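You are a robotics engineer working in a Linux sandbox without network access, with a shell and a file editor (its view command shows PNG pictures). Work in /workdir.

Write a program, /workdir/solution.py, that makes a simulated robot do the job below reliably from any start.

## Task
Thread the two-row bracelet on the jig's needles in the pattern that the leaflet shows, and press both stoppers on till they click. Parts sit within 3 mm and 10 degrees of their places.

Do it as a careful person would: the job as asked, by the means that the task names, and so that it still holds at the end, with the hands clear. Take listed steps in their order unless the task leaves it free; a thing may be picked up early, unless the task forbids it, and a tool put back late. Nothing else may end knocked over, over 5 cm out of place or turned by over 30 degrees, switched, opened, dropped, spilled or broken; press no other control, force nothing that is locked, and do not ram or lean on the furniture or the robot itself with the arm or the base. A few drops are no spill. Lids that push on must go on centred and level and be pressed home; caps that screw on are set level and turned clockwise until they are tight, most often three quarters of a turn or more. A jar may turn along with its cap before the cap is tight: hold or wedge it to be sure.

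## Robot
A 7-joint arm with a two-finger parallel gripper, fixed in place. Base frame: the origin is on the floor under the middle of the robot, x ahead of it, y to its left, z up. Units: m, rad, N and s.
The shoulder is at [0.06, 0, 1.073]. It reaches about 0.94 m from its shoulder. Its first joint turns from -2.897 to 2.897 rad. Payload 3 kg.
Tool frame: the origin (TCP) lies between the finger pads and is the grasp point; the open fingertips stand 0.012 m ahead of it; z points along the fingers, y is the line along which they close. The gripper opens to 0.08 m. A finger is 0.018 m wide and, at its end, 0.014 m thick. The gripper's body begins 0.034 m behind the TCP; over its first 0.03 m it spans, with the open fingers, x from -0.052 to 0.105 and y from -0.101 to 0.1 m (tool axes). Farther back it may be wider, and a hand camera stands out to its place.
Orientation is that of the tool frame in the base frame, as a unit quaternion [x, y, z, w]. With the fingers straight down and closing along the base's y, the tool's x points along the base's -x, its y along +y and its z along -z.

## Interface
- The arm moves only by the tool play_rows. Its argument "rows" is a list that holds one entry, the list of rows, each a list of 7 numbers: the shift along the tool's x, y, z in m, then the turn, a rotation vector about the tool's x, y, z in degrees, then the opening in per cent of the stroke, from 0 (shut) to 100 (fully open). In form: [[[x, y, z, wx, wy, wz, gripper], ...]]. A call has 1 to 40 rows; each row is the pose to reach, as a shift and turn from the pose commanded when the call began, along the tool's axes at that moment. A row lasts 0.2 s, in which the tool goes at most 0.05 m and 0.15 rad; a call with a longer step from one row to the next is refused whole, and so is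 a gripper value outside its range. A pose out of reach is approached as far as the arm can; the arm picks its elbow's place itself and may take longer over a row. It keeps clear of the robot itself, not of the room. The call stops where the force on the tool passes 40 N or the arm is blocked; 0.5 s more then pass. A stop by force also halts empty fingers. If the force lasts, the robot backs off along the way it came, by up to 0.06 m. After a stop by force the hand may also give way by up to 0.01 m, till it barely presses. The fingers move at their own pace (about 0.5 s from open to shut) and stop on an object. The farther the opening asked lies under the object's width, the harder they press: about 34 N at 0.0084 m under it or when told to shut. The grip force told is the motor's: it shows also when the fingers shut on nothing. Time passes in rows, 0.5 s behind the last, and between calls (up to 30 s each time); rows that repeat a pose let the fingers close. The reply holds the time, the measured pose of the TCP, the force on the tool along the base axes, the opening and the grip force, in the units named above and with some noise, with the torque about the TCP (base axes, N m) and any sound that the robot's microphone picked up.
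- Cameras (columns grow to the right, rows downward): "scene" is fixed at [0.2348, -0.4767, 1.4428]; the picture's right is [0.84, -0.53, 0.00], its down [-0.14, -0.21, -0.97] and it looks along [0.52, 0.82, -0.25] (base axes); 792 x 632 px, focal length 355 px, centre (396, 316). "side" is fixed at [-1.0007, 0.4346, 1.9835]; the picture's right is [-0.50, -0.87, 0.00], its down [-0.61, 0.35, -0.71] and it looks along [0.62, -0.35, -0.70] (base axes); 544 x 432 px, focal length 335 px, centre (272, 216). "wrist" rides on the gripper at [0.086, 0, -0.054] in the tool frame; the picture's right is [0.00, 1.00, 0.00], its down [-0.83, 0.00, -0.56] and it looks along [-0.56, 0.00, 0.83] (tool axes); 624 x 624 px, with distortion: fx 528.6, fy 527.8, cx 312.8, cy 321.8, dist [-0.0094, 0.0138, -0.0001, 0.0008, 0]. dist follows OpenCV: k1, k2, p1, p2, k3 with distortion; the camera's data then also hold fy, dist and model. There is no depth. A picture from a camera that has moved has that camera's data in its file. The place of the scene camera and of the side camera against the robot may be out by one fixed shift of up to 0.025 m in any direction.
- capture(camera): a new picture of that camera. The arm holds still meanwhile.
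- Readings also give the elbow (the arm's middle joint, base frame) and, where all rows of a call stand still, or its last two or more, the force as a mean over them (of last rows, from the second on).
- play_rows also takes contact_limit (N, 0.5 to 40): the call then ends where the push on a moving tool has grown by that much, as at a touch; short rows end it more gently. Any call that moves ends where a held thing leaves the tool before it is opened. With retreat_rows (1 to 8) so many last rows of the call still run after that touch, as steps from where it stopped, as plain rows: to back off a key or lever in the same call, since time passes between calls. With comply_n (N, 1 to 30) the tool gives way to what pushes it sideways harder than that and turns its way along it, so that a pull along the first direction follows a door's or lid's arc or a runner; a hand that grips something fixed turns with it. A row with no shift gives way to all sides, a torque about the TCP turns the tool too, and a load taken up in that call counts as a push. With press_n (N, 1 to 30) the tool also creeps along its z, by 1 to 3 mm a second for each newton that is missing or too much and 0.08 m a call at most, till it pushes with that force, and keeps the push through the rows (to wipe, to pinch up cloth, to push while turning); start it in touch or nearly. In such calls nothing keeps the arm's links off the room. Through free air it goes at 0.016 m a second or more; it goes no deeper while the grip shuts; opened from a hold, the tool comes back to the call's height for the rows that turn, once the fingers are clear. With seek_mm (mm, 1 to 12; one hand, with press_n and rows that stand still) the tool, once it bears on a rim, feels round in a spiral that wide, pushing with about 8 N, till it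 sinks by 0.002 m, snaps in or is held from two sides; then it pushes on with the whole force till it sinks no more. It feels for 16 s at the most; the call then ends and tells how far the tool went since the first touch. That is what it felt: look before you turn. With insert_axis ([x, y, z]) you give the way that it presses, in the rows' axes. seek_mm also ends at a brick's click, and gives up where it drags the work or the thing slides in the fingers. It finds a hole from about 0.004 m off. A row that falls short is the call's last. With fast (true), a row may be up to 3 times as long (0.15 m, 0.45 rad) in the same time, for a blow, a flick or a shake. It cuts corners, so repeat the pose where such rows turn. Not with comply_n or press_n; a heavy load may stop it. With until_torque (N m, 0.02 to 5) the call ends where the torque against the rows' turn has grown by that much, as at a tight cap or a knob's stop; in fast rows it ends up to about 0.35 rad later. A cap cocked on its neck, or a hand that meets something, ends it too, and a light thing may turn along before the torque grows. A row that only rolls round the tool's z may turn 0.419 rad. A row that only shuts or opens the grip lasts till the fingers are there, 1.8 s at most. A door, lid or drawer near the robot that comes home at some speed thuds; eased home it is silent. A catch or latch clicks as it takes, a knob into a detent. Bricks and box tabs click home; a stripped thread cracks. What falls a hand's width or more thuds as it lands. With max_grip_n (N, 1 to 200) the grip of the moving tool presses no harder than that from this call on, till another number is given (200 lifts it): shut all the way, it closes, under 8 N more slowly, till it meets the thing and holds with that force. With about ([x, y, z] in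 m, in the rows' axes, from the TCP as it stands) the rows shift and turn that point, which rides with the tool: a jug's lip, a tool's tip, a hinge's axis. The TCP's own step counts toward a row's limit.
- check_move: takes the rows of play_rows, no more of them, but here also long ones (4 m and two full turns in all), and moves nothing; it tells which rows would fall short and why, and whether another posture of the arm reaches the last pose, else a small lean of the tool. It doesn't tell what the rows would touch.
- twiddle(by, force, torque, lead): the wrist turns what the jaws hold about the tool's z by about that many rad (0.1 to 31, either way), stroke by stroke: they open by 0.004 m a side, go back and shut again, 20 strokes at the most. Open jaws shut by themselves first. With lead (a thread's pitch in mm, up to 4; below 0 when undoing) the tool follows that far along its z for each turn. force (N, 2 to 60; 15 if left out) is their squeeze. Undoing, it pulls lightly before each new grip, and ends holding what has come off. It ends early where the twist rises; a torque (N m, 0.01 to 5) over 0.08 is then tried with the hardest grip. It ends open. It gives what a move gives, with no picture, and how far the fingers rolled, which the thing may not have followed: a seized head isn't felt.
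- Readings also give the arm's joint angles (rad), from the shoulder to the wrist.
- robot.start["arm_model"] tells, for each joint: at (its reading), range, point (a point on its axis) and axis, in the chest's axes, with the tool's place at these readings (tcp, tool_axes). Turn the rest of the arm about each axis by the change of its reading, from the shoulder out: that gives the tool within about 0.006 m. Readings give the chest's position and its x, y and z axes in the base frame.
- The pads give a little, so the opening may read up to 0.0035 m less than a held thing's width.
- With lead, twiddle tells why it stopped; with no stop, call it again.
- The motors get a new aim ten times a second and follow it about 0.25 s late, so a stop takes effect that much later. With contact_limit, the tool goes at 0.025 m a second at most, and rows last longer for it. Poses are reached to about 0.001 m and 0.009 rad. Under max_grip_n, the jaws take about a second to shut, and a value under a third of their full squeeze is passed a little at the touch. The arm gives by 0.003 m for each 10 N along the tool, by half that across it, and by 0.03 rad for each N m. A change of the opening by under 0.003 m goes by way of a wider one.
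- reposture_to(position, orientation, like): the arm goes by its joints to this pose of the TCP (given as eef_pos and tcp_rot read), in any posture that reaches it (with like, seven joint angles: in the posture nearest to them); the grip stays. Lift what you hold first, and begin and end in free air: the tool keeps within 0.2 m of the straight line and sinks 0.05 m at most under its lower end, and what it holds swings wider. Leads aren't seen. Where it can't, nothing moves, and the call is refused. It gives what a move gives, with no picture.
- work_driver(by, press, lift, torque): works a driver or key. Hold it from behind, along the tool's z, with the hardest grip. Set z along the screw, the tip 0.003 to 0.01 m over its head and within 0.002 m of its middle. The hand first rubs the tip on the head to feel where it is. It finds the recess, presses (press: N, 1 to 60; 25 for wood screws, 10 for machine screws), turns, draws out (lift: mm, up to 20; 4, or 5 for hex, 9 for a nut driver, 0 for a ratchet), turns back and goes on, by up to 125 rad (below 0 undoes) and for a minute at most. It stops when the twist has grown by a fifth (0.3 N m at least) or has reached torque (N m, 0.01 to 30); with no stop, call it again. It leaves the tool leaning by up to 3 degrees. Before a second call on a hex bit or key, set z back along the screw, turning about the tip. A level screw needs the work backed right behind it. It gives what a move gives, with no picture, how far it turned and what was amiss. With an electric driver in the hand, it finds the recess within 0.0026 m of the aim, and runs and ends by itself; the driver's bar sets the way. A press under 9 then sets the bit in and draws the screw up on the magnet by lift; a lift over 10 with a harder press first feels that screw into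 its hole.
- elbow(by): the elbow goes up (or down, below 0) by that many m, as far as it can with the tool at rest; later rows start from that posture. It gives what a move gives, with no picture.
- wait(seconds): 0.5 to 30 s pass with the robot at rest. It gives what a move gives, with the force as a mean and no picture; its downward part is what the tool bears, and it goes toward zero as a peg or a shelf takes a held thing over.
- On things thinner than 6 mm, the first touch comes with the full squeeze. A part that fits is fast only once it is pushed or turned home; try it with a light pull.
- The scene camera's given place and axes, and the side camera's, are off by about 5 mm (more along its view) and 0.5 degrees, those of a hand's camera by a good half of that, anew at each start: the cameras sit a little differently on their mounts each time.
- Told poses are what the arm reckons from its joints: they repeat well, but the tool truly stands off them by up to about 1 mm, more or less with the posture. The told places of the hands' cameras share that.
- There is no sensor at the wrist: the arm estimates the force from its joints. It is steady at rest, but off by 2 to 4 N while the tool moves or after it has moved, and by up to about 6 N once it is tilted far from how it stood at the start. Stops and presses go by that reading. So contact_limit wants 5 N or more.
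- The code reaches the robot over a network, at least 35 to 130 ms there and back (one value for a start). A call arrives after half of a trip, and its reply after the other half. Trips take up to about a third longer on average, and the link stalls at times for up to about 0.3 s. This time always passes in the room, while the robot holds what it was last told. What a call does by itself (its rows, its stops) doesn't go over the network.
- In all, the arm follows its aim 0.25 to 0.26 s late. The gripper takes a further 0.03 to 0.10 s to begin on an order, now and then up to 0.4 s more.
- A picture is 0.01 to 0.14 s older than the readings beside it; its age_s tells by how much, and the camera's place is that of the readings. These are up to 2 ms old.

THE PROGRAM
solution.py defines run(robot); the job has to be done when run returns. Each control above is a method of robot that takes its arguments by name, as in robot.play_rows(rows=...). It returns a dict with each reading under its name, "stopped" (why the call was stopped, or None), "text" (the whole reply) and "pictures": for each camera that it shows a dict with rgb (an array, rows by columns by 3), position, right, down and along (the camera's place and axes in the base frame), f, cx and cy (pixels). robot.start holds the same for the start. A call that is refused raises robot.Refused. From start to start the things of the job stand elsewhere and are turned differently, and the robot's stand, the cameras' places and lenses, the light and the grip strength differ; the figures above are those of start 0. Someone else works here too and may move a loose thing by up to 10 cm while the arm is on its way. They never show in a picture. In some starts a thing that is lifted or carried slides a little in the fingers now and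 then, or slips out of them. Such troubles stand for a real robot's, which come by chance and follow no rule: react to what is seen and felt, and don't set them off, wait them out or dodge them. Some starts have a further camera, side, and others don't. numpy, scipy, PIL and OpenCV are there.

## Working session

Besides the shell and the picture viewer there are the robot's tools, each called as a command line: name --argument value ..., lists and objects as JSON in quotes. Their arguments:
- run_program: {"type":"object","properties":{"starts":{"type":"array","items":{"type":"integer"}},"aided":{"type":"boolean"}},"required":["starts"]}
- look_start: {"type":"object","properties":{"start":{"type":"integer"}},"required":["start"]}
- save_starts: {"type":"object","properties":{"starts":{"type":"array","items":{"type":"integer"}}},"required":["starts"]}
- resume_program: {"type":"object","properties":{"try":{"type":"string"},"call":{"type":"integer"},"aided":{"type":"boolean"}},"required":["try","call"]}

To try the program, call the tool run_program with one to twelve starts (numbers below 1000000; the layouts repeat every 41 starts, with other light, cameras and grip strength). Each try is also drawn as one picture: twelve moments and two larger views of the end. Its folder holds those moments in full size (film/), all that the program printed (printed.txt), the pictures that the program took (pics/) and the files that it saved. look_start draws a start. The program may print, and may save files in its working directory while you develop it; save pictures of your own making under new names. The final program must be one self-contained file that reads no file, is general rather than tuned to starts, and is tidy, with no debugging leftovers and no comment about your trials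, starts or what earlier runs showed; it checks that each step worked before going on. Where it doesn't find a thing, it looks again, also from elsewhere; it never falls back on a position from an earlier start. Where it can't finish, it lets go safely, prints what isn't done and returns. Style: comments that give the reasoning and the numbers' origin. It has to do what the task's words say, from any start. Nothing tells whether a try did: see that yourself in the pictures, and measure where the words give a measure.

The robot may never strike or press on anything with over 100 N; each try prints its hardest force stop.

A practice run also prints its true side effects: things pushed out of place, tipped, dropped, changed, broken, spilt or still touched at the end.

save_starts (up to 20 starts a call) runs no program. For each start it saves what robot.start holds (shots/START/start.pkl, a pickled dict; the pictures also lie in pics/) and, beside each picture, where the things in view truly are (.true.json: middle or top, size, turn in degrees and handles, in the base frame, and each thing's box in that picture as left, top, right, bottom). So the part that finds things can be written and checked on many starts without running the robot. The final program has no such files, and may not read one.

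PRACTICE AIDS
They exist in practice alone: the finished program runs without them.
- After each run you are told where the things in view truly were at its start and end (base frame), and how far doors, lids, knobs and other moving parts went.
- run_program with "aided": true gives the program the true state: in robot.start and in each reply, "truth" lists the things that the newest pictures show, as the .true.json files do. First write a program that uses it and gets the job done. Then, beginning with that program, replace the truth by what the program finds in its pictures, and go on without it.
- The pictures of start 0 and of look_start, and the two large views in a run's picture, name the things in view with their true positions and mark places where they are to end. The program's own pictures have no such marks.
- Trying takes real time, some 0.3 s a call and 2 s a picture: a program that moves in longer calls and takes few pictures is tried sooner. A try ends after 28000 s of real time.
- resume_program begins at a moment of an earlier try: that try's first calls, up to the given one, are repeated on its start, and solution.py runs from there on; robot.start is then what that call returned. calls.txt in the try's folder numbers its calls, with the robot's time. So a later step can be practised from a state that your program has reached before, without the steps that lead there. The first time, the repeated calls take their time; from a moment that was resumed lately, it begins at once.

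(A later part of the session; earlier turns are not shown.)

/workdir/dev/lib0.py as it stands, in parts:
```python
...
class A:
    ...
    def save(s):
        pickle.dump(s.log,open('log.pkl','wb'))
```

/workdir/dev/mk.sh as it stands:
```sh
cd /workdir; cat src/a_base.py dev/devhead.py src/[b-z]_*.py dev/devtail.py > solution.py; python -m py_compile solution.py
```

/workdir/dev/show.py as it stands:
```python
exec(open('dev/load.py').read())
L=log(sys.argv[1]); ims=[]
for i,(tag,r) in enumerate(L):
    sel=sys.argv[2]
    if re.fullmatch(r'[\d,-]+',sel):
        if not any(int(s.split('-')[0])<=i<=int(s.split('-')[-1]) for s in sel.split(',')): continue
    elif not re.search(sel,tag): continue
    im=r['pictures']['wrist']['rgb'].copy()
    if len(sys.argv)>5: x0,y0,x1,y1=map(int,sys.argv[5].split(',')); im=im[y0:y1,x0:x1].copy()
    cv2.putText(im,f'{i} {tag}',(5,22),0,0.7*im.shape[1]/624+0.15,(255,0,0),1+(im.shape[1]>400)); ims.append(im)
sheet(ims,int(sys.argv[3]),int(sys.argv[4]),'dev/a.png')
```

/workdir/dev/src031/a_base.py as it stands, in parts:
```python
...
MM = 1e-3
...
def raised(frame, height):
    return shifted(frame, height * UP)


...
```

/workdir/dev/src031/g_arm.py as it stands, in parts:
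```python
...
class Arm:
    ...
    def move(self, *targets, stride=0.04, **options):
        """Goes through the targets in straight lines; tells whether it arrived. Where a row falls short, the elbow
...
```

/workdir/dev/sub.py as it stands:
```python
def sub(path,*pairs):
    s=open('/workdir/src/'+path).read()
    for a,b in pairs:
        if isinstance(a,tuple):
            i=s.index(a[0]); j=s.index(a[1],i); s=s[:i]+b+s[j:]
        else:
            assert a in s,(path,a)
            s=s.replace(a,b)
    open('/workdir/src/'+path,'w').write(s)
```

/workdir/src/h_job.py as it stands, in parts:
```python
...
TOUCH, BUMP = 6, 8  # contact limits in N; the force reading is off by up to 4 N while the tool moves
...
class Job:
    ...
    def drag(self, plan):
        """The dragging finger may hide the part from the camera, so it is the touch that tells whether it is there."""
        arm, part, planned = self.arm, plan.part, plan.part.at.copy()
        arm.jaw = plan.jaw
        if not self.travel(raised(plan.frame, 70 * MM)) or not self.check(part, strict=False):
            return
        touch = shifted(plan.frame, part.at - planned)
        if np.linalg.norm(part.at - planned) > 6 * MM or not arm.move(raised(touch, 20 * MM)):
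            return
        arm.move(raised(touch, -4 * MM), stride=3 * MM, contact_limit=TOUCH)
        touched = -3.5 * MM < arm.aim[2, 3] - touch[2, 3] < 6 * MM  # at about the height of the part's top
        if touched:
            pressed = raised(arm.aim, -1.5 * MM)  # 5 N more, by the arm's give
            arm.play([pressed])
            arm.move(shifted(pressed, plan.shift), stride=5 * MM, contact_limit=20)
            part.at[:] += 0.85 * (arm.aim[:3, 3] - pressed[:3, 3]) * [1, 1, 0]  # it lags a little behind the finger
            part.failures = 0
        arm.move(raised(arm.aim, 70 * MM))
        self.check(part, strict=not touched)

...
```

View /workdir/dev/a.png

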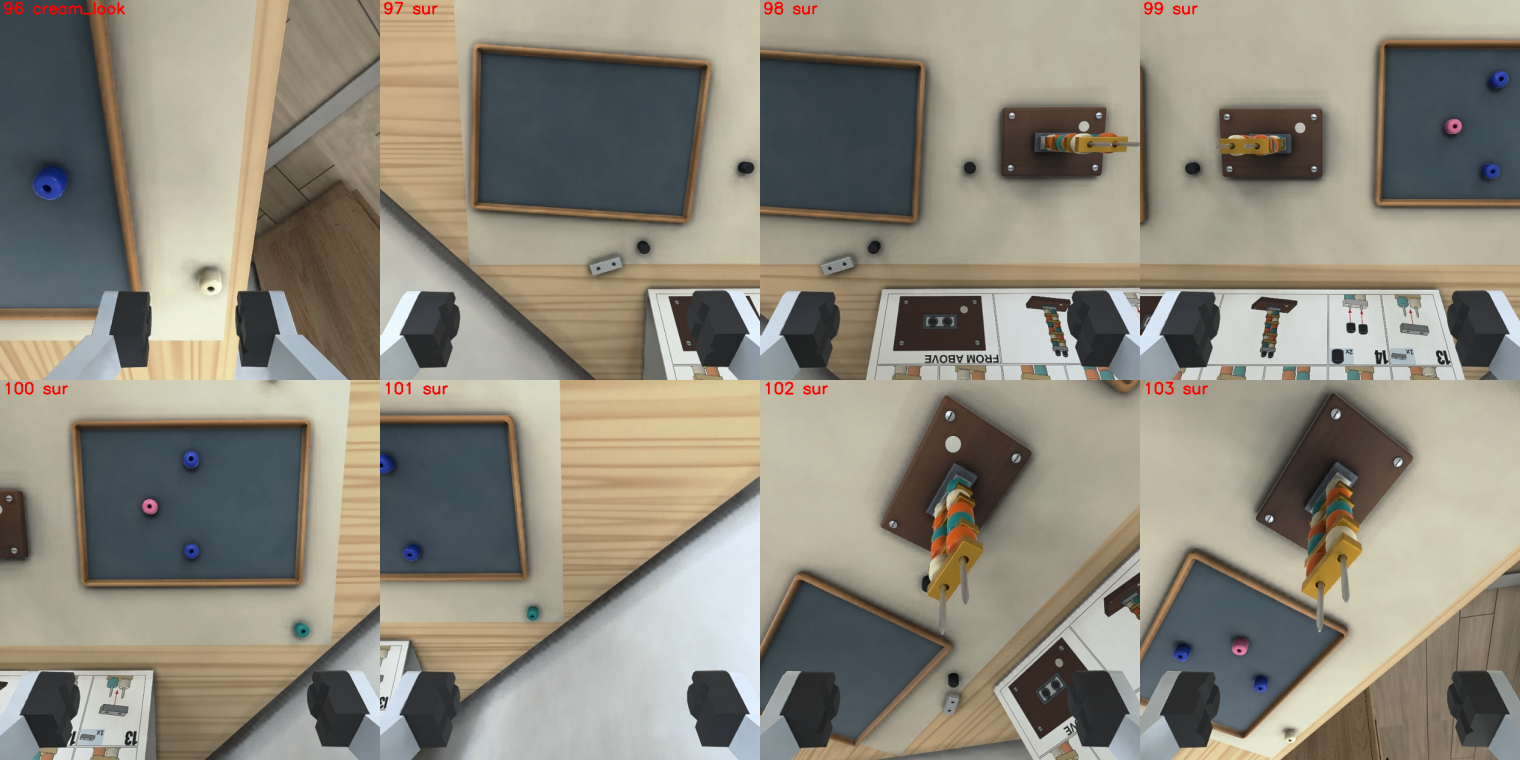

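```bash
cd /workdir; cat > /tmp/e.py <<'EOF'
exec(open('dev/sub.py').read())
sub('h_job.py',
('''        arm.move(raised(touch, -4 * MM), stride=3 * MM, contact_limit=TOUCH)
        touched = -3.5 * MM <''','''        # A stretched arm gives 4 mm before the touch is felt; the thinnest part is 8 mm high.
        arm.move(raised(touch, -6.5 * MM), stride=3 * MM, contact_limit=TOUCH)
        touched = -5 * MM <'''))
EOF
python /tmp/e.py; sh dev/mk.sh
```

```text
(no output)
```

run_program --starts '[86,87,88,89,90,91,92,93,94,95,96,97]' --aided true

```text
start 86: the program ran to its end; ended at 129 s after 147 calls; force stops 0; side effects: none; picture: runs/033_start86/film.png
truly, at the start (base frame, m): end bar middle [0.396, 0.324, 0.745], turned 85.0 degrees; teal barrel bead middle [0.175, 0.408, 0.747], turned 4.0 degrees; cream barrel bead middle [0.342, 0.475, 0.747], turned -30.0 degrees; spacer bar middle [0.519, 0.263, 0.748], turned 64.0 degrees; cream barrel bead middle [0.074, 0.523, 0.747], turned 78.0 degrees; orange barrel bead middle [0.281, 0.742, 0.747], turned -69.0 degrees; spacer bar middle [0.699, 0.314, 0.744], turned 98.0 degrees; orange barrel bead middle [0.009, 0.605, 0.747], turned -45.0 degrees; teal barrel bead middle [0.331, 0.315, 0.747], turned 133.0 degrees; spacer bar middle [0.629, 0.339, 0.744], turned -141.0 degrees; orange barrel bead middle [0.208, 0.588, 0.751], turned 139.0 degrees; cream barrel bead middle [0.028, 0.654, 0.747], turned 144.0 degrees; spacer bar middle [0.291, 0.373, 0.744], turned -139.0 degrees; cream barrel bead middle [0.224, 0.39, 0.747], turned -106.0 degrees; end bar middle [0.388, 0.25, 0.745], turned 9.0 degrees; bead stopper middle [0.664, 0.039, 0.747], turned -39.0 degrees
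truly, at the end (base frame, m): end bar middle [0.396, 0.324, 0.745], turned 85.0 degrees; teal barrel bead middle [0.175, 0.408, 0.747], turned 4.0 degrees; cream barrel bead middle [0.342, 0.475, 0.747], turned -30.0 degrees; spacer bar middle [0.519, 0.263, 0.748], turned 64.0 degrees; cream barrel bead middle [0.074, 0.523, 0.747], turned 78.0 degrees; orange barrel bead middle [0.281, 0.742, 0.747], turned -69.0 degrees; spacer bar middle [0.699, 0.314, 0.744], turned 98.0 degrees; orange barrel bead middle [0.009, 0.605, 0.747], turned -45.0 degrees; teal barrel bead middle [0.114, 0.722, 0.747], turned -41.0 degrees; orange barrel bead middle [0.356, 0.61, 0.747], turned -10.0 degrees; spacer bar middle [0.629, 0.339, 0.744], turned -141.0 degrees; orange barrel bead middle [0.208, 0.588, 0.751], turned 139.0 degrees; cream barrel bead middle [0.028, 0.654, 0.747], turned 144.0 degrees; spacer bar middle [0.291, 0.373, 0.744], turned -139.0 degrees; cream barrel bead middle [0.224, 0.39, 0.747], turned -106.0 degrees; teal barrel bead middle [0.215, 0.77, 0.747], turned -154.0 degrees
Not done: the leaflet's steps from number 2 on, because the jig was not found

start 87: the program ran to its end; ended at 810 s after 554 calls; force stops 0; side effects: none; picture: runs/033_start87/film.png
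truly, at the start (base frame, m): end bar middle [0.345, -0.043, 0.745], turned 118.0 degrees; teal barrel bead middle [0.599, 0.684, 0.747], turned -36.0 degrees; cream barrel bead middle [0.432, 0.327, 0.747], turned 147.0 degrees; spacer bar middle [0.389, 0.258, 0.744], turned -155.0 degrees; cream barrel bead middle [0.513, 0.354, 0.747], turned 77.0 degrees; orange barrel bead middle [0.346, 0.286, 0.747], turned -12.0 degrees; spacer bar middle [0.557, -0.148, 0.744], turned 4.0 degrees; orange barrel bead middle [0.655, 0.568, 0.747], turned 14.0 degrees; teal barrel bead middle [0.454, 0.369, 0.747], turned 111.0 degrees; teal barrel bead middle [0.343, 0.57, 0.747], turned -44.0 degrees; orange barrel bead middle [0.373, 0.364, 0.747], turned -140.0 degrees; spacer bar middle [0.339, 0.032, 0.744], turned -40.0 degrees; orange barrel bead middle [0.337, 0.474, 0.747], turned 66.0 degrees; cream barrel bead middle [0.359, 0.729, 0.747], turned 9.0 degrees; spacer bar middle [0.639, 0.053, 0.744], turned 144.0 degrees; cream barrel bead middle [0.64, 0.49, 0.747], turned 43.0 degrees
truly, at the end (base frame, m): end bar middle [0.503, 0.282, 0.765], turned 90.0 degrees; teal barrel bead middle [0.504, 0.273, 0.883], turned 34.0 degrees; cream barrel bead middle [0.503, 0.273, 0.861], turned -109.0 degrees; spacer bar middle [0.503, 0.283, 0.789], turned -86.0 degrees; cream barrel bead middle [0.503, 0.294, 0.883], turned 57.0 degrees; orange barrel bead middle [0.503, 0.273, 0.8], turned -12.0 degrees; spacer bar middle [0.504, 0.283, 0.872], turned 91.0 degrees; orange barrel bead middle [0.503, 0.293, 0.861], turned -86.0 degrees; teal barrel bead middle [0.503, 0.294, 0.838], turned 112.0 degrees; teal barrel bead middle [0.503, 0.293, 0.777], turned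 -2.0 degrees; orange barrel bead middle [0.503, 0.294, 0.823], turned -140.0 degrees; spacer bar middle [0.504, 0.282, 0.849], turned 91.0 degrees; orange barrel bead middle [0.504, 0.272, 0.838], turned 67.0 degrees; cream barrel bead middle [0.503, 0.293, 0.8], turned 9.0 degrees; spacer bar middle [0.503, 0.283, 0.811], turned 90.0 degrees; cream barrel bead middle [0.503, 0.273, 0.777], turned 138.0 degrees
The bracelet is threaded as the leaflet shows, and both stoppers have clicked.

start 88: the program ran to its end; ended at 680 s after 479 calls; force stops 0; side effects: none; picture: runs/033_start88/film.png
truly, at the start (base frame, m): end bar middle [0.634, 0.367, 0.745], turned -172.0 degrees; teal barrel bead middle [0.28, 0.694, 0.747], turned -106.0 degrees; cream barrel bead middle [0.178, 0.807, 0.747], turned -178.0 degrees; spacer bar middle [0.332, 0.28, 0.744], turned 34.0 degrees; cream barrel bead middle [0.151, 0.443, 0.747], turned -132.0 degrees; orange barrel bead middle [0.19, 0.449, 0.747], turned -25.0 degrees; spacer bar middle [0.295, 0.342, 0.744], turned -109.0 degrees; orange barrel bead middle [-0.06, 0.663, 0.747], turned -17.0 degrees; teal barrel bead middle [0.269, 0.442, 0.747], turned 47.0 degrees; teal barrel bead middle [0.22, 0.389, 0.747], turned -89.0 degrees; orange barrel bead middle [0.044, 0.765, 0.747], turned 170.0 degrees; spacer bar middle [0.559, 0.397, 0.744], turned -30.0 degrees; orange barrel bead middle [0.088, 0.645, 0.751], turned -96.0 degrees; cream barrel bead middle [0.25, 0.603, 0.751], turned -109.0 degrees; spacer bar middle [0.285, 0.4, 0.744], turned 164.0 degrees; cream barrel bead middle [0.216, 0.57, 0.751], turned -93.0 degrees
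truly, at the end (base frame, m): end bar middle [0.356, 0.456, 0.896], turned 135.0 degrees; teal barrel bead middle [0.362, 0.449, 0.823], turned -167.0 degrees; cream barrel bead middle [0.349, 0.463, 0.883], turned -113.0 degrees; spacer bar middle [0.355, 0.456, 0.811], turned -45.0 degrees; cream barrel bead middle [0.363, 0.448, 0.777], turned -131.0 degrees; orange barrel bead middle [0.348, 0.463, 0.823], turned -25.0 degrees; spacer bar middle [0.355, 0.456, 0.789], turned -47.0 degrees; orange barrel bead middle [0.348, 0.462, 0.861], turned -17.0 degrees; teal barrel bead middle [0.363, 0.448, 0.883], turned 161.0 degrees; teal barrel bead middle [0.349, 0.463, 0.777], turned -47.0 degrees; orange barrel bead middle [0.362, 0.449, 0.838], turned 171.0 degrees; spacer bar middle [0.356, 0.455, 0.849], turned -45.0 degrees; orange barrel bead middle [0.363, 0.449, 0.8], turned -96.0 degrees; cream barrel bead middle [0.363, 0.449, 0.861], turned -145.0 degrees; spacer bar middle [0.356, 0.455, 0.872], turned 135.0 degrees; cream barrel bead middle [0.349, 0.462, 0.8], turned -120.0 degrees
The bracelet is threaded as the leaflet shows, and both stoppers have clicked.

start 89: the program ran to its end; ended at 64 s after 50 calls; force stops 0; side effects: none; picture: runs/033_start89/film.png
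truly, at the start (base frame, m): end bar middle [0.18, -0.642, 0.749], turned 140.0 degrees; teal barrel bead middle [0.677, -0.064, 0.747], turned 149.0 degrees; cream barrel bead middle [0.462, -0.11, 0.747], turned 95.0 degrees; spacer bar middle [0.344, -0.473, 0.744], turned 146.0 degrees; cream barrel bead middle [0.623, -0.123, 0.751], turned 17.0 degrees; orange barrel bead middle [0.786, -0.172, 0.747], turned 67.0 degrees; spacer bar middle [0.277, -0.765, 0.744], turned -57.0 degrees; orange barrel bead middle [0.434, -0.273, 0.747], turned 86.0 degrees; teal barrel bead middle [0.358, -0.318, 0.747], turned -26.0 degrees; teal barrel bead middle [0.339, -0.375, 0.747], turned 136.0 degrees; orange barrel bead middle [0.589, -0.002, 0.747], turned 0.0 degrees; spacer bar middle [0.274, -0.37, 0.744], turned 171.0 degrees; orange barrel bead middle [0.688, -0.322, 0.747], turned 16.0 degrees; cream barrel bead middle [0.3, -0.305, 0.747], turned 22.0 degrees; spacer bar middle [0.153, -0.429, 0.744], turned 70.0 degrees; cream barrel bead middle [0.405, -0.334, 0.747], turned 134.0 degrees
truly, at the end (base frame, m): end bar middle [0.18, -0.642, 0.749], turned 140.0 degrees; teal barrel bead middle [0.677, -0.064, 0.747], turned 149.0 degrees; cream barrel bead middle [0.462, -0.11, 0.747], turned 95.0 degrees; spacer bar middle [0.344, -0.473, 0.744], turned 146.0 degrees; cream barrel bead middle [0.623, -0.123, 0.751], turned 17.0 degrees; spacer bar middle [0.277, -0.765, 0.744], turned -57.0 degrees; orange barrel bead middle [0.434, -0.273, 0.747], turned 86.0 degrees; teal barrel bead middle [0.358, -0.318, 0.747], turned -26.0 degrees; teal barrel bead middle [0.339, -0.375, 0.747], turned 136.0 degrees; orange barrel bead middle [0.589, -0.002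, 0.747], turned 0.0 degrees; spacer bar middle [0.274, -0.37, 0.744], turned 171.0 degrees; orange barrel bead middle [0.688, -0.322, 0.747], turned 16.0 degrees; cream barrel bead middle [0.3, -0.305, 0.747], turned 22.0 degrees; spacer bar middle [0.153, -0.429, 0.744], turned 70.0 degrees; cream barrel bead middle [0.405, -0.334, 0.747], turned 134.0 degrees; end bar middle [0.339, -0.7, 0.745], turned -2.0 degrees
Not done: the leaflet's steps from number 2 on, because the leaflet could not be read

start 90: the program ran to its end; ended at 705 s after 481 calls; force stops 0; side effects: none; picture: runs/033_start90/film.png
truly, at the start (base frame, m): end bar middle [0.523, 0.388, 0.745], turned -152.0 degrees; teal barrel bead middle [-0.001, 0.487, 0.747], turned -82.0 degrees; cream barrel bead middle [0.006, 0.63, 0.751], turned -130.0 degrees; spacer bar middle [0.208, 0.397, 0.744], turned 133.0 degrees; cream barrel bead middle [0.248, 0.327, 0.747], turned -125.0 degrees; orange barrel bead middle [0.173, 0.476, 0.747], turned 162.0 degrees; spacer bar middle [0.147, 0.33, 0.744], turned 179.0 degrees; orange barrel bead middle [0.089, 0.42, 0.747], turned 40.0 degrees; teal barrel bead middle [0.043, 0.841, 0.747], turned 178.0 degrees; teal barrel bead middle [0.203, 0.284, 0.747], turned -90.0 degrees; orange barrel bead middle [0.206, 0.662, 0.747], turned 124.0 degrees; spacer bar middle [0.478, 0.216, 0.748], turned -10.0 degrees; orange barrel bead middle [0.077, 0.501, 0.751], turned 88.0 degrees; cream barrel bead middle [-0.112, 0.709, 0.747], turned 39.0 degrees; spacer bar middle [0.504, 0.159, 0.748], turned 165.0 degrees; cream barrel bead middle [0.144, 0.394, 0.747], turned 40.0 degrees
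truly, at the end (base frame, m): end bar middle [0.256, 0.456, 0.896], turned -45.0 degrees; teal barrel bead middle [0.249, 0.463, 0.777], turned -81.0 degrees; cream barrel bead middle [0.263, 0.449, 0.777], turned -130.0 degrees; spacer bar middle [0.256, 0.455, 0.872], turned 136.0 degrees; cream barrel bead middle [0.263, 0.449, 0.861], turned -114.0 degrees; orange barrel bead middle [0.262, 0.449, 0.838], turned 167.0 degrees; spacer bar middle [0.256, 0.456, 0.849], turned 135.0 degrees; orange barrel bead middle [0.262, 0.449, 0.8], turned 40.0 degrees; teal barrel bead middle [0.263, 0.449, 0.883], turned -132.0 degrees; teal barrel bead middle [0.263, 0.449, 0.823], turned -90.0 degrees; orange barrel bead middle [0.249, 0.463, 0.823], turned -176.0 degrees; spacer bar middle [0.256, 0.457, 0.789], turned -45.0 degrees; orange barrel bead middle [0.249, 0.464, 0.861], turned 155.0 degrees; cream barrel bead middle [0.249, 0.463, 0.8], turned 37.0 degrees; spacer bar middle [0.256, 0.457, 0.811], turned 135.0 degrees; cream barrel bead middle [0.249, 0.463, 0.883], turned 11.0 degrees
The bracelet is threaded as the leaflet shows, and both stoppers have clicked.

start 91: the program ran to its end; ended at 690 s after 488 calls; force stops 0; side effects: none; picture: runs/033_start91/film.png
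truly, at the start (base frame, m): end bar middle [0.26, -0.403, 0.749], turned 17.0 degrees; teal barrel bead middle [0.857, -0.021, 0.747], turned -153.0 degrees; cream barrel bead middle [0.523, 0.037, 0.747], turned -90.0 degrees; spacer bar middle [0.237, -0.262, 0.744], turned 134.0 degrees; cream barrel bead middle [0.3, -0.187, 0.747], turned 128.0 degrees; orange barrel bead middle [0.77, 0.055, 0.751], turned -165.0 degrees; spacer bar middle [0.36, -0.576, 0.744], turned 55.0 degrees; orange barrel bead middle [0.781, -0.084, 0.747], turned -67.0 degrees; teal barrel bead middle [0.827, 0.074, 0.747], turned 101.0 degrees; teal barrel bead middle [0.664, 0.083, 0.751], turned 71.0 degrees; orange barrel bead middle [0.507, -0.073, 0.747], turned -162.0 degrees; spacer bar middle [0.428, -0.485, 0.744], turned -119.0 degrees; orange barrel bead middle [0.569, -0.164, 0.747], turned 14.0 degrees; cream barrel bead middle [0.361, -0.124, 0.747], turned 132.0 degrees; spacer bar middle [0.404, -0.105, 0.744], turned 92.0 degrees; cream barrel bead middle [0.731, 0.085, 0.751], turned -44.0 degrees
truly, at the end (base frame, m): end bar middle [0.506, -0.205, 0.765], turned 44.0 degrees; teal barrel bead middle [0.499, -0.213, 0.884], turned -118.0 degrees; cream barrel bead middle [0.513, -0.198, 0.8], turned -90.0 degrees; spacer bar middle [0.506, -0.206, 0.812], turned -135.0 degrees; cream barrel bead middle [0.514, -0.199, 0.884], turned 150.0 degrees; orange barrel bead middle [0.499, -0.213, 0.8], turned -165.0 degrees; spacer bar middle [0.506, -0.207, 0.872], turned -135.0 degrees; orange barrel bead middle [0.513, -0.198, 0.823], turned -68.0 degrees; teal barrel bead middle [0.513, -0.198, 0.777], turned 113.0 degrees; teal barrel bead middle [0.513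, -0.199, 0.838], turned -24.0 degrees; orange barrel bead middle [0.499, -0.213, 0.838], turned -161.0 degrees; spacer bar middle [0.507, -0.206, 0.849], turned -135.0 degrees; orange barrel bead middle [0.513, -0.199, 0.861], turned 13.0 degrees; cream barrel bead middle [0.499, -0.213, 0.861], turned 132.0 degrees; spacer bar middle [0.505, -0.205, 0.789], turned 45.0 degrees; cream barrel bead middle [0.499, -0.212, 0.777], turned -45.0 degrees
The bracelet is threaded as the leaflet shows, and both stoppers have clicked.

start 92: the program ran to its end; ended at 703 s after 494 calls; force stops 0; side effects: none; picture: runs/033_start92/film.png
truly, at the start (base frame, m): end bar middle [0.577, -0.271, 0.749], turned 107.0 degrees; teal barrel bead middle [0.459, 0.055, 0.747], turned -150.0 degrees; cream barrel bead middle [0.457, 0.359, 0.751], turned -108.0 degrees; spacer bar middle [0.56, -0.213, 0.748], turned -28.0 degrees; cream barrel bead middle [0.583, 0.333, 0.751], turned -40.0 degrees; orange barrel bead middle [0.403, 0.415, 0.747], turned -104.0 degrees; spacer bar middle [0.518, -0.081, 0.744], turned -113.0 degrees; orange barrel bead middle [0.496, 0.175, 0.751], turned 42.0 degrees; teal barrel bead middle [0.507, 0.11, 0.747], turned -147.0 degrees; teal barrel bead middle [0.632, 0.449, 0.747], turned 114.0 degrees; orange barrel bead middle [0.557, 0.123, 0.747], turned 41.0 degrees; spacer bar middle [0.453, -0.051, 0.744], turned 39.0 degrees; orange barrel bead middle [0.638, 0.262, 0.747], turned -180.0 degrees; cream barrel bead middle [0.432, 0.46, 0.747], turned 87.0 degrees; spacer bar middle [0.386, 0.056, 0.744], turned -27.0 degrees; cream barrel bead middle [0.406, 0.155, 0.747], turned 154.0 degrees
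truly, at the end (base frame, m): end bar middle [0.539, 0.036, 0.765], turned 90.0 degrees; teal barrel bead middle [0.539, 0.026, 0.823], turned -56.0 degrees; cream barrel bead middle [0.538, 0.026, 0.861], turned -43.0 degrees; spacer bar middle [0.539, 0.036, 0.849], turned -90.0 degrees; cream barrel bead middle [0.539, 0.046, 0.883], turned 36.0 degrees; orange barrel bead middle [0.538, 0.045, 0.823], turned -170.0 degrees; spacer bar middle [0.538, 0.035, 0.789], turned -90.0 degrees; orange barrel bead middle [0.538, 0.026, 0.838], turned 42.0 degrees; teal barrel bead middle [0.538, 0.046, 0.838], turned -132.0 degrees; teal barrel bead middle [0.539, 0.026, 0.883], turned 150.0 degrees; orange barrel bead middle [0.539, 0.046, 0.861], turned 11.0 degrees; spacer bar middle [0.538, 0.036, 0.811], turned 88.0 degrees; orange barrel bead middle [0.538, 0.025, 0.8], turned -119.0 degrees; cream barrel bead middle [0.539, 0.025, 0.777], turned 87.0 degrees; spacer bar middle [0.539, 0.035, 0.872], turned -91.0 degrees; cream barrel bead middle [0.538, 0.045, 0.8], turned 173.0 degrees
The bracelet is threaded as the leaflet shows, and both stoppers have clicked.

start 93: the program ran to its end; ended at 846 s after 562 calls; force stops 1, the hardest at 40 N; side effects: none; picture: runs/033_start93/film.png
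truly, at the start (base frame, m): end bar middle [0.412, -0.128, 0.745], turned 2.0 degrees; cream barrel bead middle [0.427, 0.339, 0.747], turned 16.0 degrees; spacer bar middle [0.596, -0.288, 0.744], turned -33.0 degrees; cream barrel bead middle [0.67, 0.373, 0.747], turned -18.0 degrees; orange barrel bead middle [0.429, 0.252, 0.747], turned 14.0 degrees; spacer bar middle [0.695, -0.057, 0.744], turned -118.0 degrees; orange barrel bead middle [0.445, 0.436, 0.747], turned 62.0 degrees; teal barrel bead middle [0.482, 0.325, 0.751], turned 95.0 degrees; orange barrel bead middle [0.626, 0.324, 0.751], turned 104.0 degrees; spacer bar middle [0.638, -0.103, 0.748], turned 83.0 degrees; orange barrel bead middle [0.516, 0.094, 0.747], turned 0.0 degrees; cream barrel bead middle [0.453, 0.221, 0.747], turned 115.0 degrees; spacer bar middle [0.491, -0.123, 0.748], turned 68.0 degrees; cream barrel bead middle [0.718, 0.389, 0.747], turned 113.0 degrees; end bar middle [0.472, 0.069, 0.745], turned -173.0 degrees; bead stopper middle [0.539, -0.066, 0.751], turned -98.0 degrees
truly, at the end (base frame, m): end bar middle [0.573, 0.142, 0.896], turned 90.0 degrees; teal barrel bead middle [0.574, 0.132, 0.883], turned 136.0 degrees; cream barrel bead middle [0.574, 0.131, 0.777], turned 17.0 degrees; spacer bar middle [0.574, 0.142, 0.872], turned 90.0 degrees; cream barrel bead middle [0.574, 0.152, 0.8], turned 65.0 degrees; orange barrel bead middle [0.573, 0.132, 0.8], turned 14.0 degrees; spacer bar middle [0.574, 0.142, 0.789], turned -90.0 degrees; orange barrel bead middle [0.574, 0.151, 0.823], turned -25.0 degrees; teal barrel bead middle [0.574, 0.152, 0.838], turned -84.0 degrees; teal barrel bead middle [0.574, 0.132, 0.823], turned 6.0 degrees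; orange barrel bead middle [0.574, 0.131, 0.838], turned 14.0 degrees; spacer bar middle [0.574, 0.141, 0.849], turned 90.0 degrees; orange barrel bead middle [0.574, 0.151, 0.861], turned 69.0 degrees; cream barrel bead middle [0.573, 0.152, 0.883], turned 113.0 degrees; spacer bar middle [0.573, 0.141, 0.811], turned -90.0 degrees; cream barrel bead middle [0.574, 0.132, 0.861], turned -142.0 degrees
The bracelet is threaded as the leaflet shows, and both stoppers have clicked.

start 94: the program ran to its end; ended at 675 s after 476 calls; force stops 0; side effects: none; picture: runs/033_start94/film.png
truly, at the start (base frame, m): end bar middle [0.674, -0.27, 0.745], turned 81.0 degrees; teal barrel bead middle [0.569, 0.136, 0.747], turned 107.0 degrees; cream barrel bead middle [0.393, 0.478, 0.747], turned -39.0 degrees; spacer bar middle [0.417, -0.067, 0.744], turned 5.0 degrees; cream barrel bead middle [0.672, 0.343, 0.747], turned -112.0 degrees; orange barrel bead middle [0.656, 0.246, 0.747], turned 172.0 degrees; spacer bar middle [0.443, 0.079, 0.744], turned 146.0 degrees; orange barrel bead middle [0.492, 0.112, 0.747], turned -114.0 degrees; teal barrel bead middle [0.548, 0.48, 0.747], turned -109.0 degrees; teal barrel bead middle [0.395, 0.273, 0.747], turned -107.0 degrees; orange barrel bead middle [0.698, 0.318, 0.747], turned -46.0 degrees; spacer bar middle [0.56, -0.255, 0.748], turned -52.0 degrees; orange barrel bead middle [0.415, 0.12, 0.747], turned -152.0 degrees; cream barrel bead middle [0.411, 0.175, 0.747], turned -106.0 degrees; spacer bar middle [0.46, -0.009, 0.744], turned 167.0 degrees; cream barrel bead middle [0.561, 0.212, 0.751], turned 158.0 degrees
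truly, at the end (base frame, m): end bar middle [0.539, 0.036, 0.896], turned 90.0 degrees; teal barrel bead middle [0.539, 0.026, 0.883], turned 93.0 degrees; spacer bar middle [0.539, 0.036, 0.811], turned 90.0 degrees; cream barrel bead middle [0.539, 0.045, 0.8], turned -108.0 degrees; orange barrel bead middle [0.539, 0.025, 0.838], turned -116.0 degrees; spacer bar middle [0.538, 0.035, 0.849], turned -89.0 degrees; orange barrel bead middle [0.539, 0.046, 0.861], turned -110.0 degrees; teal barrel bead middle [0.539, 0.026, 0.823], turned -94.0 degrees; teal barrel bead middle [0.539, 0.046, 0.838], turned -156.0 degrees; orange barrel bead middle [0.538, 0.045, 0.823], turned -46.0 degrees; spacer bar middle [0.538, 0.036, 0.789], turned -90.0 degrees; orange barrel bead middle [0.538, 0.025, 0.8], turned -153.0 degrees; cream barrel bead middle [0.539, 0.025, 0.861], turned -20.0 degrees; spacer bar middle [0.539, 0.035, 0.872], turned -90.0 degrees; cream barrel bead middle [0.539, 0.046, 0.883], turned 158.0 degrees; teal barrel bead middle [0.539, 0.046, 0.777], turned -125.0 degrees
The bracelet is threaded as the leaflet shows, and both stoppers have clicked.

start 95: the program ran to its end; ended at 704 s after 505 calls; force stops 0; side effects: none; picture: runs/033_start95/film.png
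truly, at the start (base frame, m): end bar middle [0.6, 0.234, 0.749], turned 73.0 degrees; teal barrel bead middle [0.142, 0.833, 0.747], turned 14.0 degrees; cream barrel bead middle [0.296, 0.72, 0.747], turned 153.0 degrees; spacer bar middle [0.358, 0.242, 0.744], turned 168.0 degrees; cream barrel bead middle [0.31, 0.277, 0.747], turned -161.0 degrees; orange barrel bead middle [0.333, 0.364, 0.747], turned -103.0 degrees; spacer bar middle [0.264, 0.339, 0.744], turned 16.0 degrees; orange barrel bead middle [0.237, 0.405, 0.747], turned -14.0 degrees; teal barrel bead middle [0.1, 0.722, 0.751], turned 134.0 degrees; teal barrel bead middle [0.076, 0.529, 0.747], turned -73.0 degrees; orange barrel bead middle [0.299, 0.509, 0.747], turned 44.0 degrees; spacer bar middle [0.393, 0.184, 0.744], turned -57.0 degrees; orange barrel bead middle [0.26, 0.506, 0.747], turned 125.0 degrees; cream barrel bead middle [0.082, 0.81, 0.747], turned -23.0 degrees; spacer bar middle [0.629, 0.096, 0.744], turned -138.0 degrees; cream barrel bead middle [0.268, 0.599, 0.751], turned -55.0 degrees
truly, at the end (base frame, m): end bar middle [0.356, 0.456, 0.765], turned 135.0 degrees; teal barrel bead middle [0.363, 0.449, 0.883], turned 61.0 degrees; cream barrel bead middle [0.349, 0.463, 0.8], turned -103.0 degrees; spacer bar middle [0.356, 0.456, 0.872], turned 136.0 degrees; cream barrel bead middle [0.363, 0.449, 0.777], turned -160.0 degrees; orange barrel bead middle [0.349, 0.463, 0.823], turned -49.0 degrees; spacer bar middle [0.356, 0.455, 0.811], turned -45.0 degrees; orange barrel bead middle [0.364, 0.448, 0.8], turned -35.0 degrees; teal barrel bead middle [0.349, 0.463, 0.777], turned 107.0 degrees; teal barrel bead middle [0.363, 0.448, 0.823], turned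 -28.0 degrees; orange barrel bead middle [0.349, 0.463, 0.861], turned 38.0 degrees; spacer bar middle [0.357, 0.456, 0.789], turned -45.0 degrees; orange barrel bead middle [0.363, 0.449, 0.838], turned 177.0 degrees; cream barrel bead middle [0.364, 0.449, 0.861], turned 2.0 degrees; spacer bar middle [0.356, 0.455, 0.849], turned -43.0 degrees; cream barrel bead middle [0.349, 0.462, 0.883], turned 0.0 degrees
The bracelet is threaded as the leaflet shows, and both stoppers have clicked.

start 96: the program ran to its end; ended at 642 s after 472 calls; force stops 0; side effects: none; picture: runs/033_start96/film.png
truly, at the start (base frame, m): end bar middle [0.667, -0.214, 0.749], turned -3.0 degrees; teal barrel bead middle [0.582, 0.137, 0.747], turned 83.0 degrees; cream barrel bead middle [0.556, 0.326, 0.751], turned -123.0 degrees; spacer bar middle [0.581, -0.341, 0.748], turned 68.0 degrees; cream barrel bead middle [0.468, 0.485, 0.747], turned -137.0 degrees; orange barrel bead middle [0.46, 0.441, 0.747], turned 64.0 degrees; spacer bar middle [0.636, -0.361, 0.748], turned 129.0 degrees; orange barrel bead middle [0.66, 0.443, 0.747], turned -160.0 degrees; teal barrel bead middle [0.58, 0.482, 0.747], turned 1.0 degrees; teal barrel bead middle [0.525, -0.055, 0.747], turned 139.0 degrees; orange barrel bead middle [0.515, 0.192, 0.751], turned 180.0 degrees; spacer bar middle [0.485, 0.114, 0.744], turned 9.0 degrees; orange barrel bead middle [0.643, 0.48, 0.747], turned -66.0 degrees; cream barrel bead middle [0.551, 0.218, 0.751], turned 75.0 degrees; spacer bar middle [0.671, -0.087, 0.744], turned 130.0 degrees; cream barrel bead middle [0.619, 0.183, 0.751], turned -173.0 degrees
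truly, at the end (base frame, m): end bar middle [0.61, 0.035, 0.765], turned 91.0 degrees; teal barrel bead middle [0.61, 0.046, 0.838], turned 103.0 degrees; cream barrel bead middle [0.61, 0.045, 0.8], turned -121.0 degrees; spacer bar middle [0.609, 0.035, 0.789], turned 90.0 degrees; cream barrel bead middle [0.609, 0.025, 0.861], turned -136.0 degrees; orange barrel bead middle [0.61, 0.026, 0.8], turned 66.0 degrees; spacer bar middle [0.609, 0.035, 0.811], turned 91.0 degrees; orange barrel bead middle [0.609, 0.026, 0.838], turned -156.0 degrees; teal barrel bead middle [0.609, 0.045, 0.777], turned 2.0 degrees; teal barrel bead middle [0.61, 0.025, 0.823], turned 139.0 degrees; orange barrel bead middle [0.609, 0.046, 0.861], turned -114.0 degrees; spacer bar middle [0.61, 0.035, 0.849], turned 90.0 degrees; orange barrel bead middle [0.61, 0.045, 0.823], turned -35.0 degrees; cream barrel bead middle [0.61, 0.026, 0.777], turned 74.0 degrees; spacer bar middle [0.61, 0.035, 0.872], turned 90.0 degrees; cream barrel bead middle [0.609, 0.045, 0.883], turned -172.0 degrees
The bracelet is threaded as the leaflet shows, and both stoppers have clicked.

start 97: the program ran to its end; ended at 642 s after 470 calls; force stops 0; side effects: none; picture: runs/033_start97/film.png
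truly, at the start (base frame, m): end bar middle [0.362, -0.179, 0.745], turned 101.0 degrees; teal barrel bead middle [0.491, 0.011, 0.747], turned -176.0 degrees; cream barrel bead middle [0.529, 0.291, 0.751], turned 170.0 degrees; spacer bar middle [0.478, -0.248, 0.748], turned -14.0 degrees; cream barrel bead middle [0.538, 0.074, 0.751], turned 104.0 degrees; orange barrel bead middle [0.348, -0.101, 0.747], turned 84.0 degrees; spacer bar middle [0.549, -0.355, 0.748], turned 94.0 degrees; orange barrel bead middle [0.362, 0.188, 0.747], turned -125.0 degrees; teal barrel bead middle [0.342, 0.259, 0.747], turned 147.0 degrees; teal barrel bead middle [0.661, 0.187, 0.747], turned 119.0 degrees; orange barrel bead middle [0.361, 0.349, 0.747], turned -73.0 degrees; spacer bar middle [0.435, -0.07, 0.744], turned -98.0 degrees; orange barrel bead middle [0.334, -0.014, 0.747], turned -82.0 degrees; cream barrel bead middle [0.404, -0.038, 0.747], turned -35.0 degrees; spacer bar middle [0.653, -0.313, 0.744], turned -127.0 degrees; cream barrel bead middle [0.364, 0.288, 0.747], turned 38.0 degrees
truly, at the end (base frame, m): end bar middle [0.503, -0.071, 0.765], turned 92.0 degrees; teal barrel bead middle [0.503, -0.08, 0.883], turned -11.0 degrees; cream barrel bead middle [0.503, -0.081, 0.777], turned 141.0 degrees; spacer bar middle [0.504, -0.07, 0.789], turned 90.0 degrees; cream barrel bead middle [0.503, -0.061, 0.883], turned 104.0 degrees; orange barrel bead middle [0.503, -0.081, 0.838], turned 71.0 degrees; spacer bar middle [0.503, -0.071, 0.811], turned 90.0 degrees; orange barrel bead middle [0.502, -0.061, 0.823], turned 172.0 degrees; teal barrel bead middle [0.503, -0.081, 0.823], turned 28.0 degrees; orange barrel bead middle [0.504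, -0.081, 0.8], turned -68.0 degrees; spacer bar middle [0.502, -0.071, 0.872], turned -90.0 degrees; orange barrel bead middle [0.503, -0.061, 0.861], turned -32.0 degrees; spacer bar middle [0.504, -0.071, 0.849], turned -90.0 degrees; cream barrel bead middle [0.503, -0.081, 0.861], turned 125.0 degrees; teal barrel bead middle [0.503, -0.061, 0.838], turned -146.0 degrees; end bar middle [0.503, -0.071, 0.896], turned -90.0 degrees
The bracelet is threaded as the leaflet shows, and both stoppers have clicked.
```

```bash
cd /workdir; python dev/show.py runs/033_start86 0,1,2,5,8 5 320; cp dev/a.png dev/b.png; python dev/show.py runs/033_start89 leaf 3 533; python -c "
from PIL import Image
import numpy as np
a=[np.array(Image.open('dev/%s.png'%n).convert('RGB'))[:,:1599] for n in 'ba']
Image.fromarray(np.vstack(a)).save('dev/a.png')"
```

```text
(no output)
```

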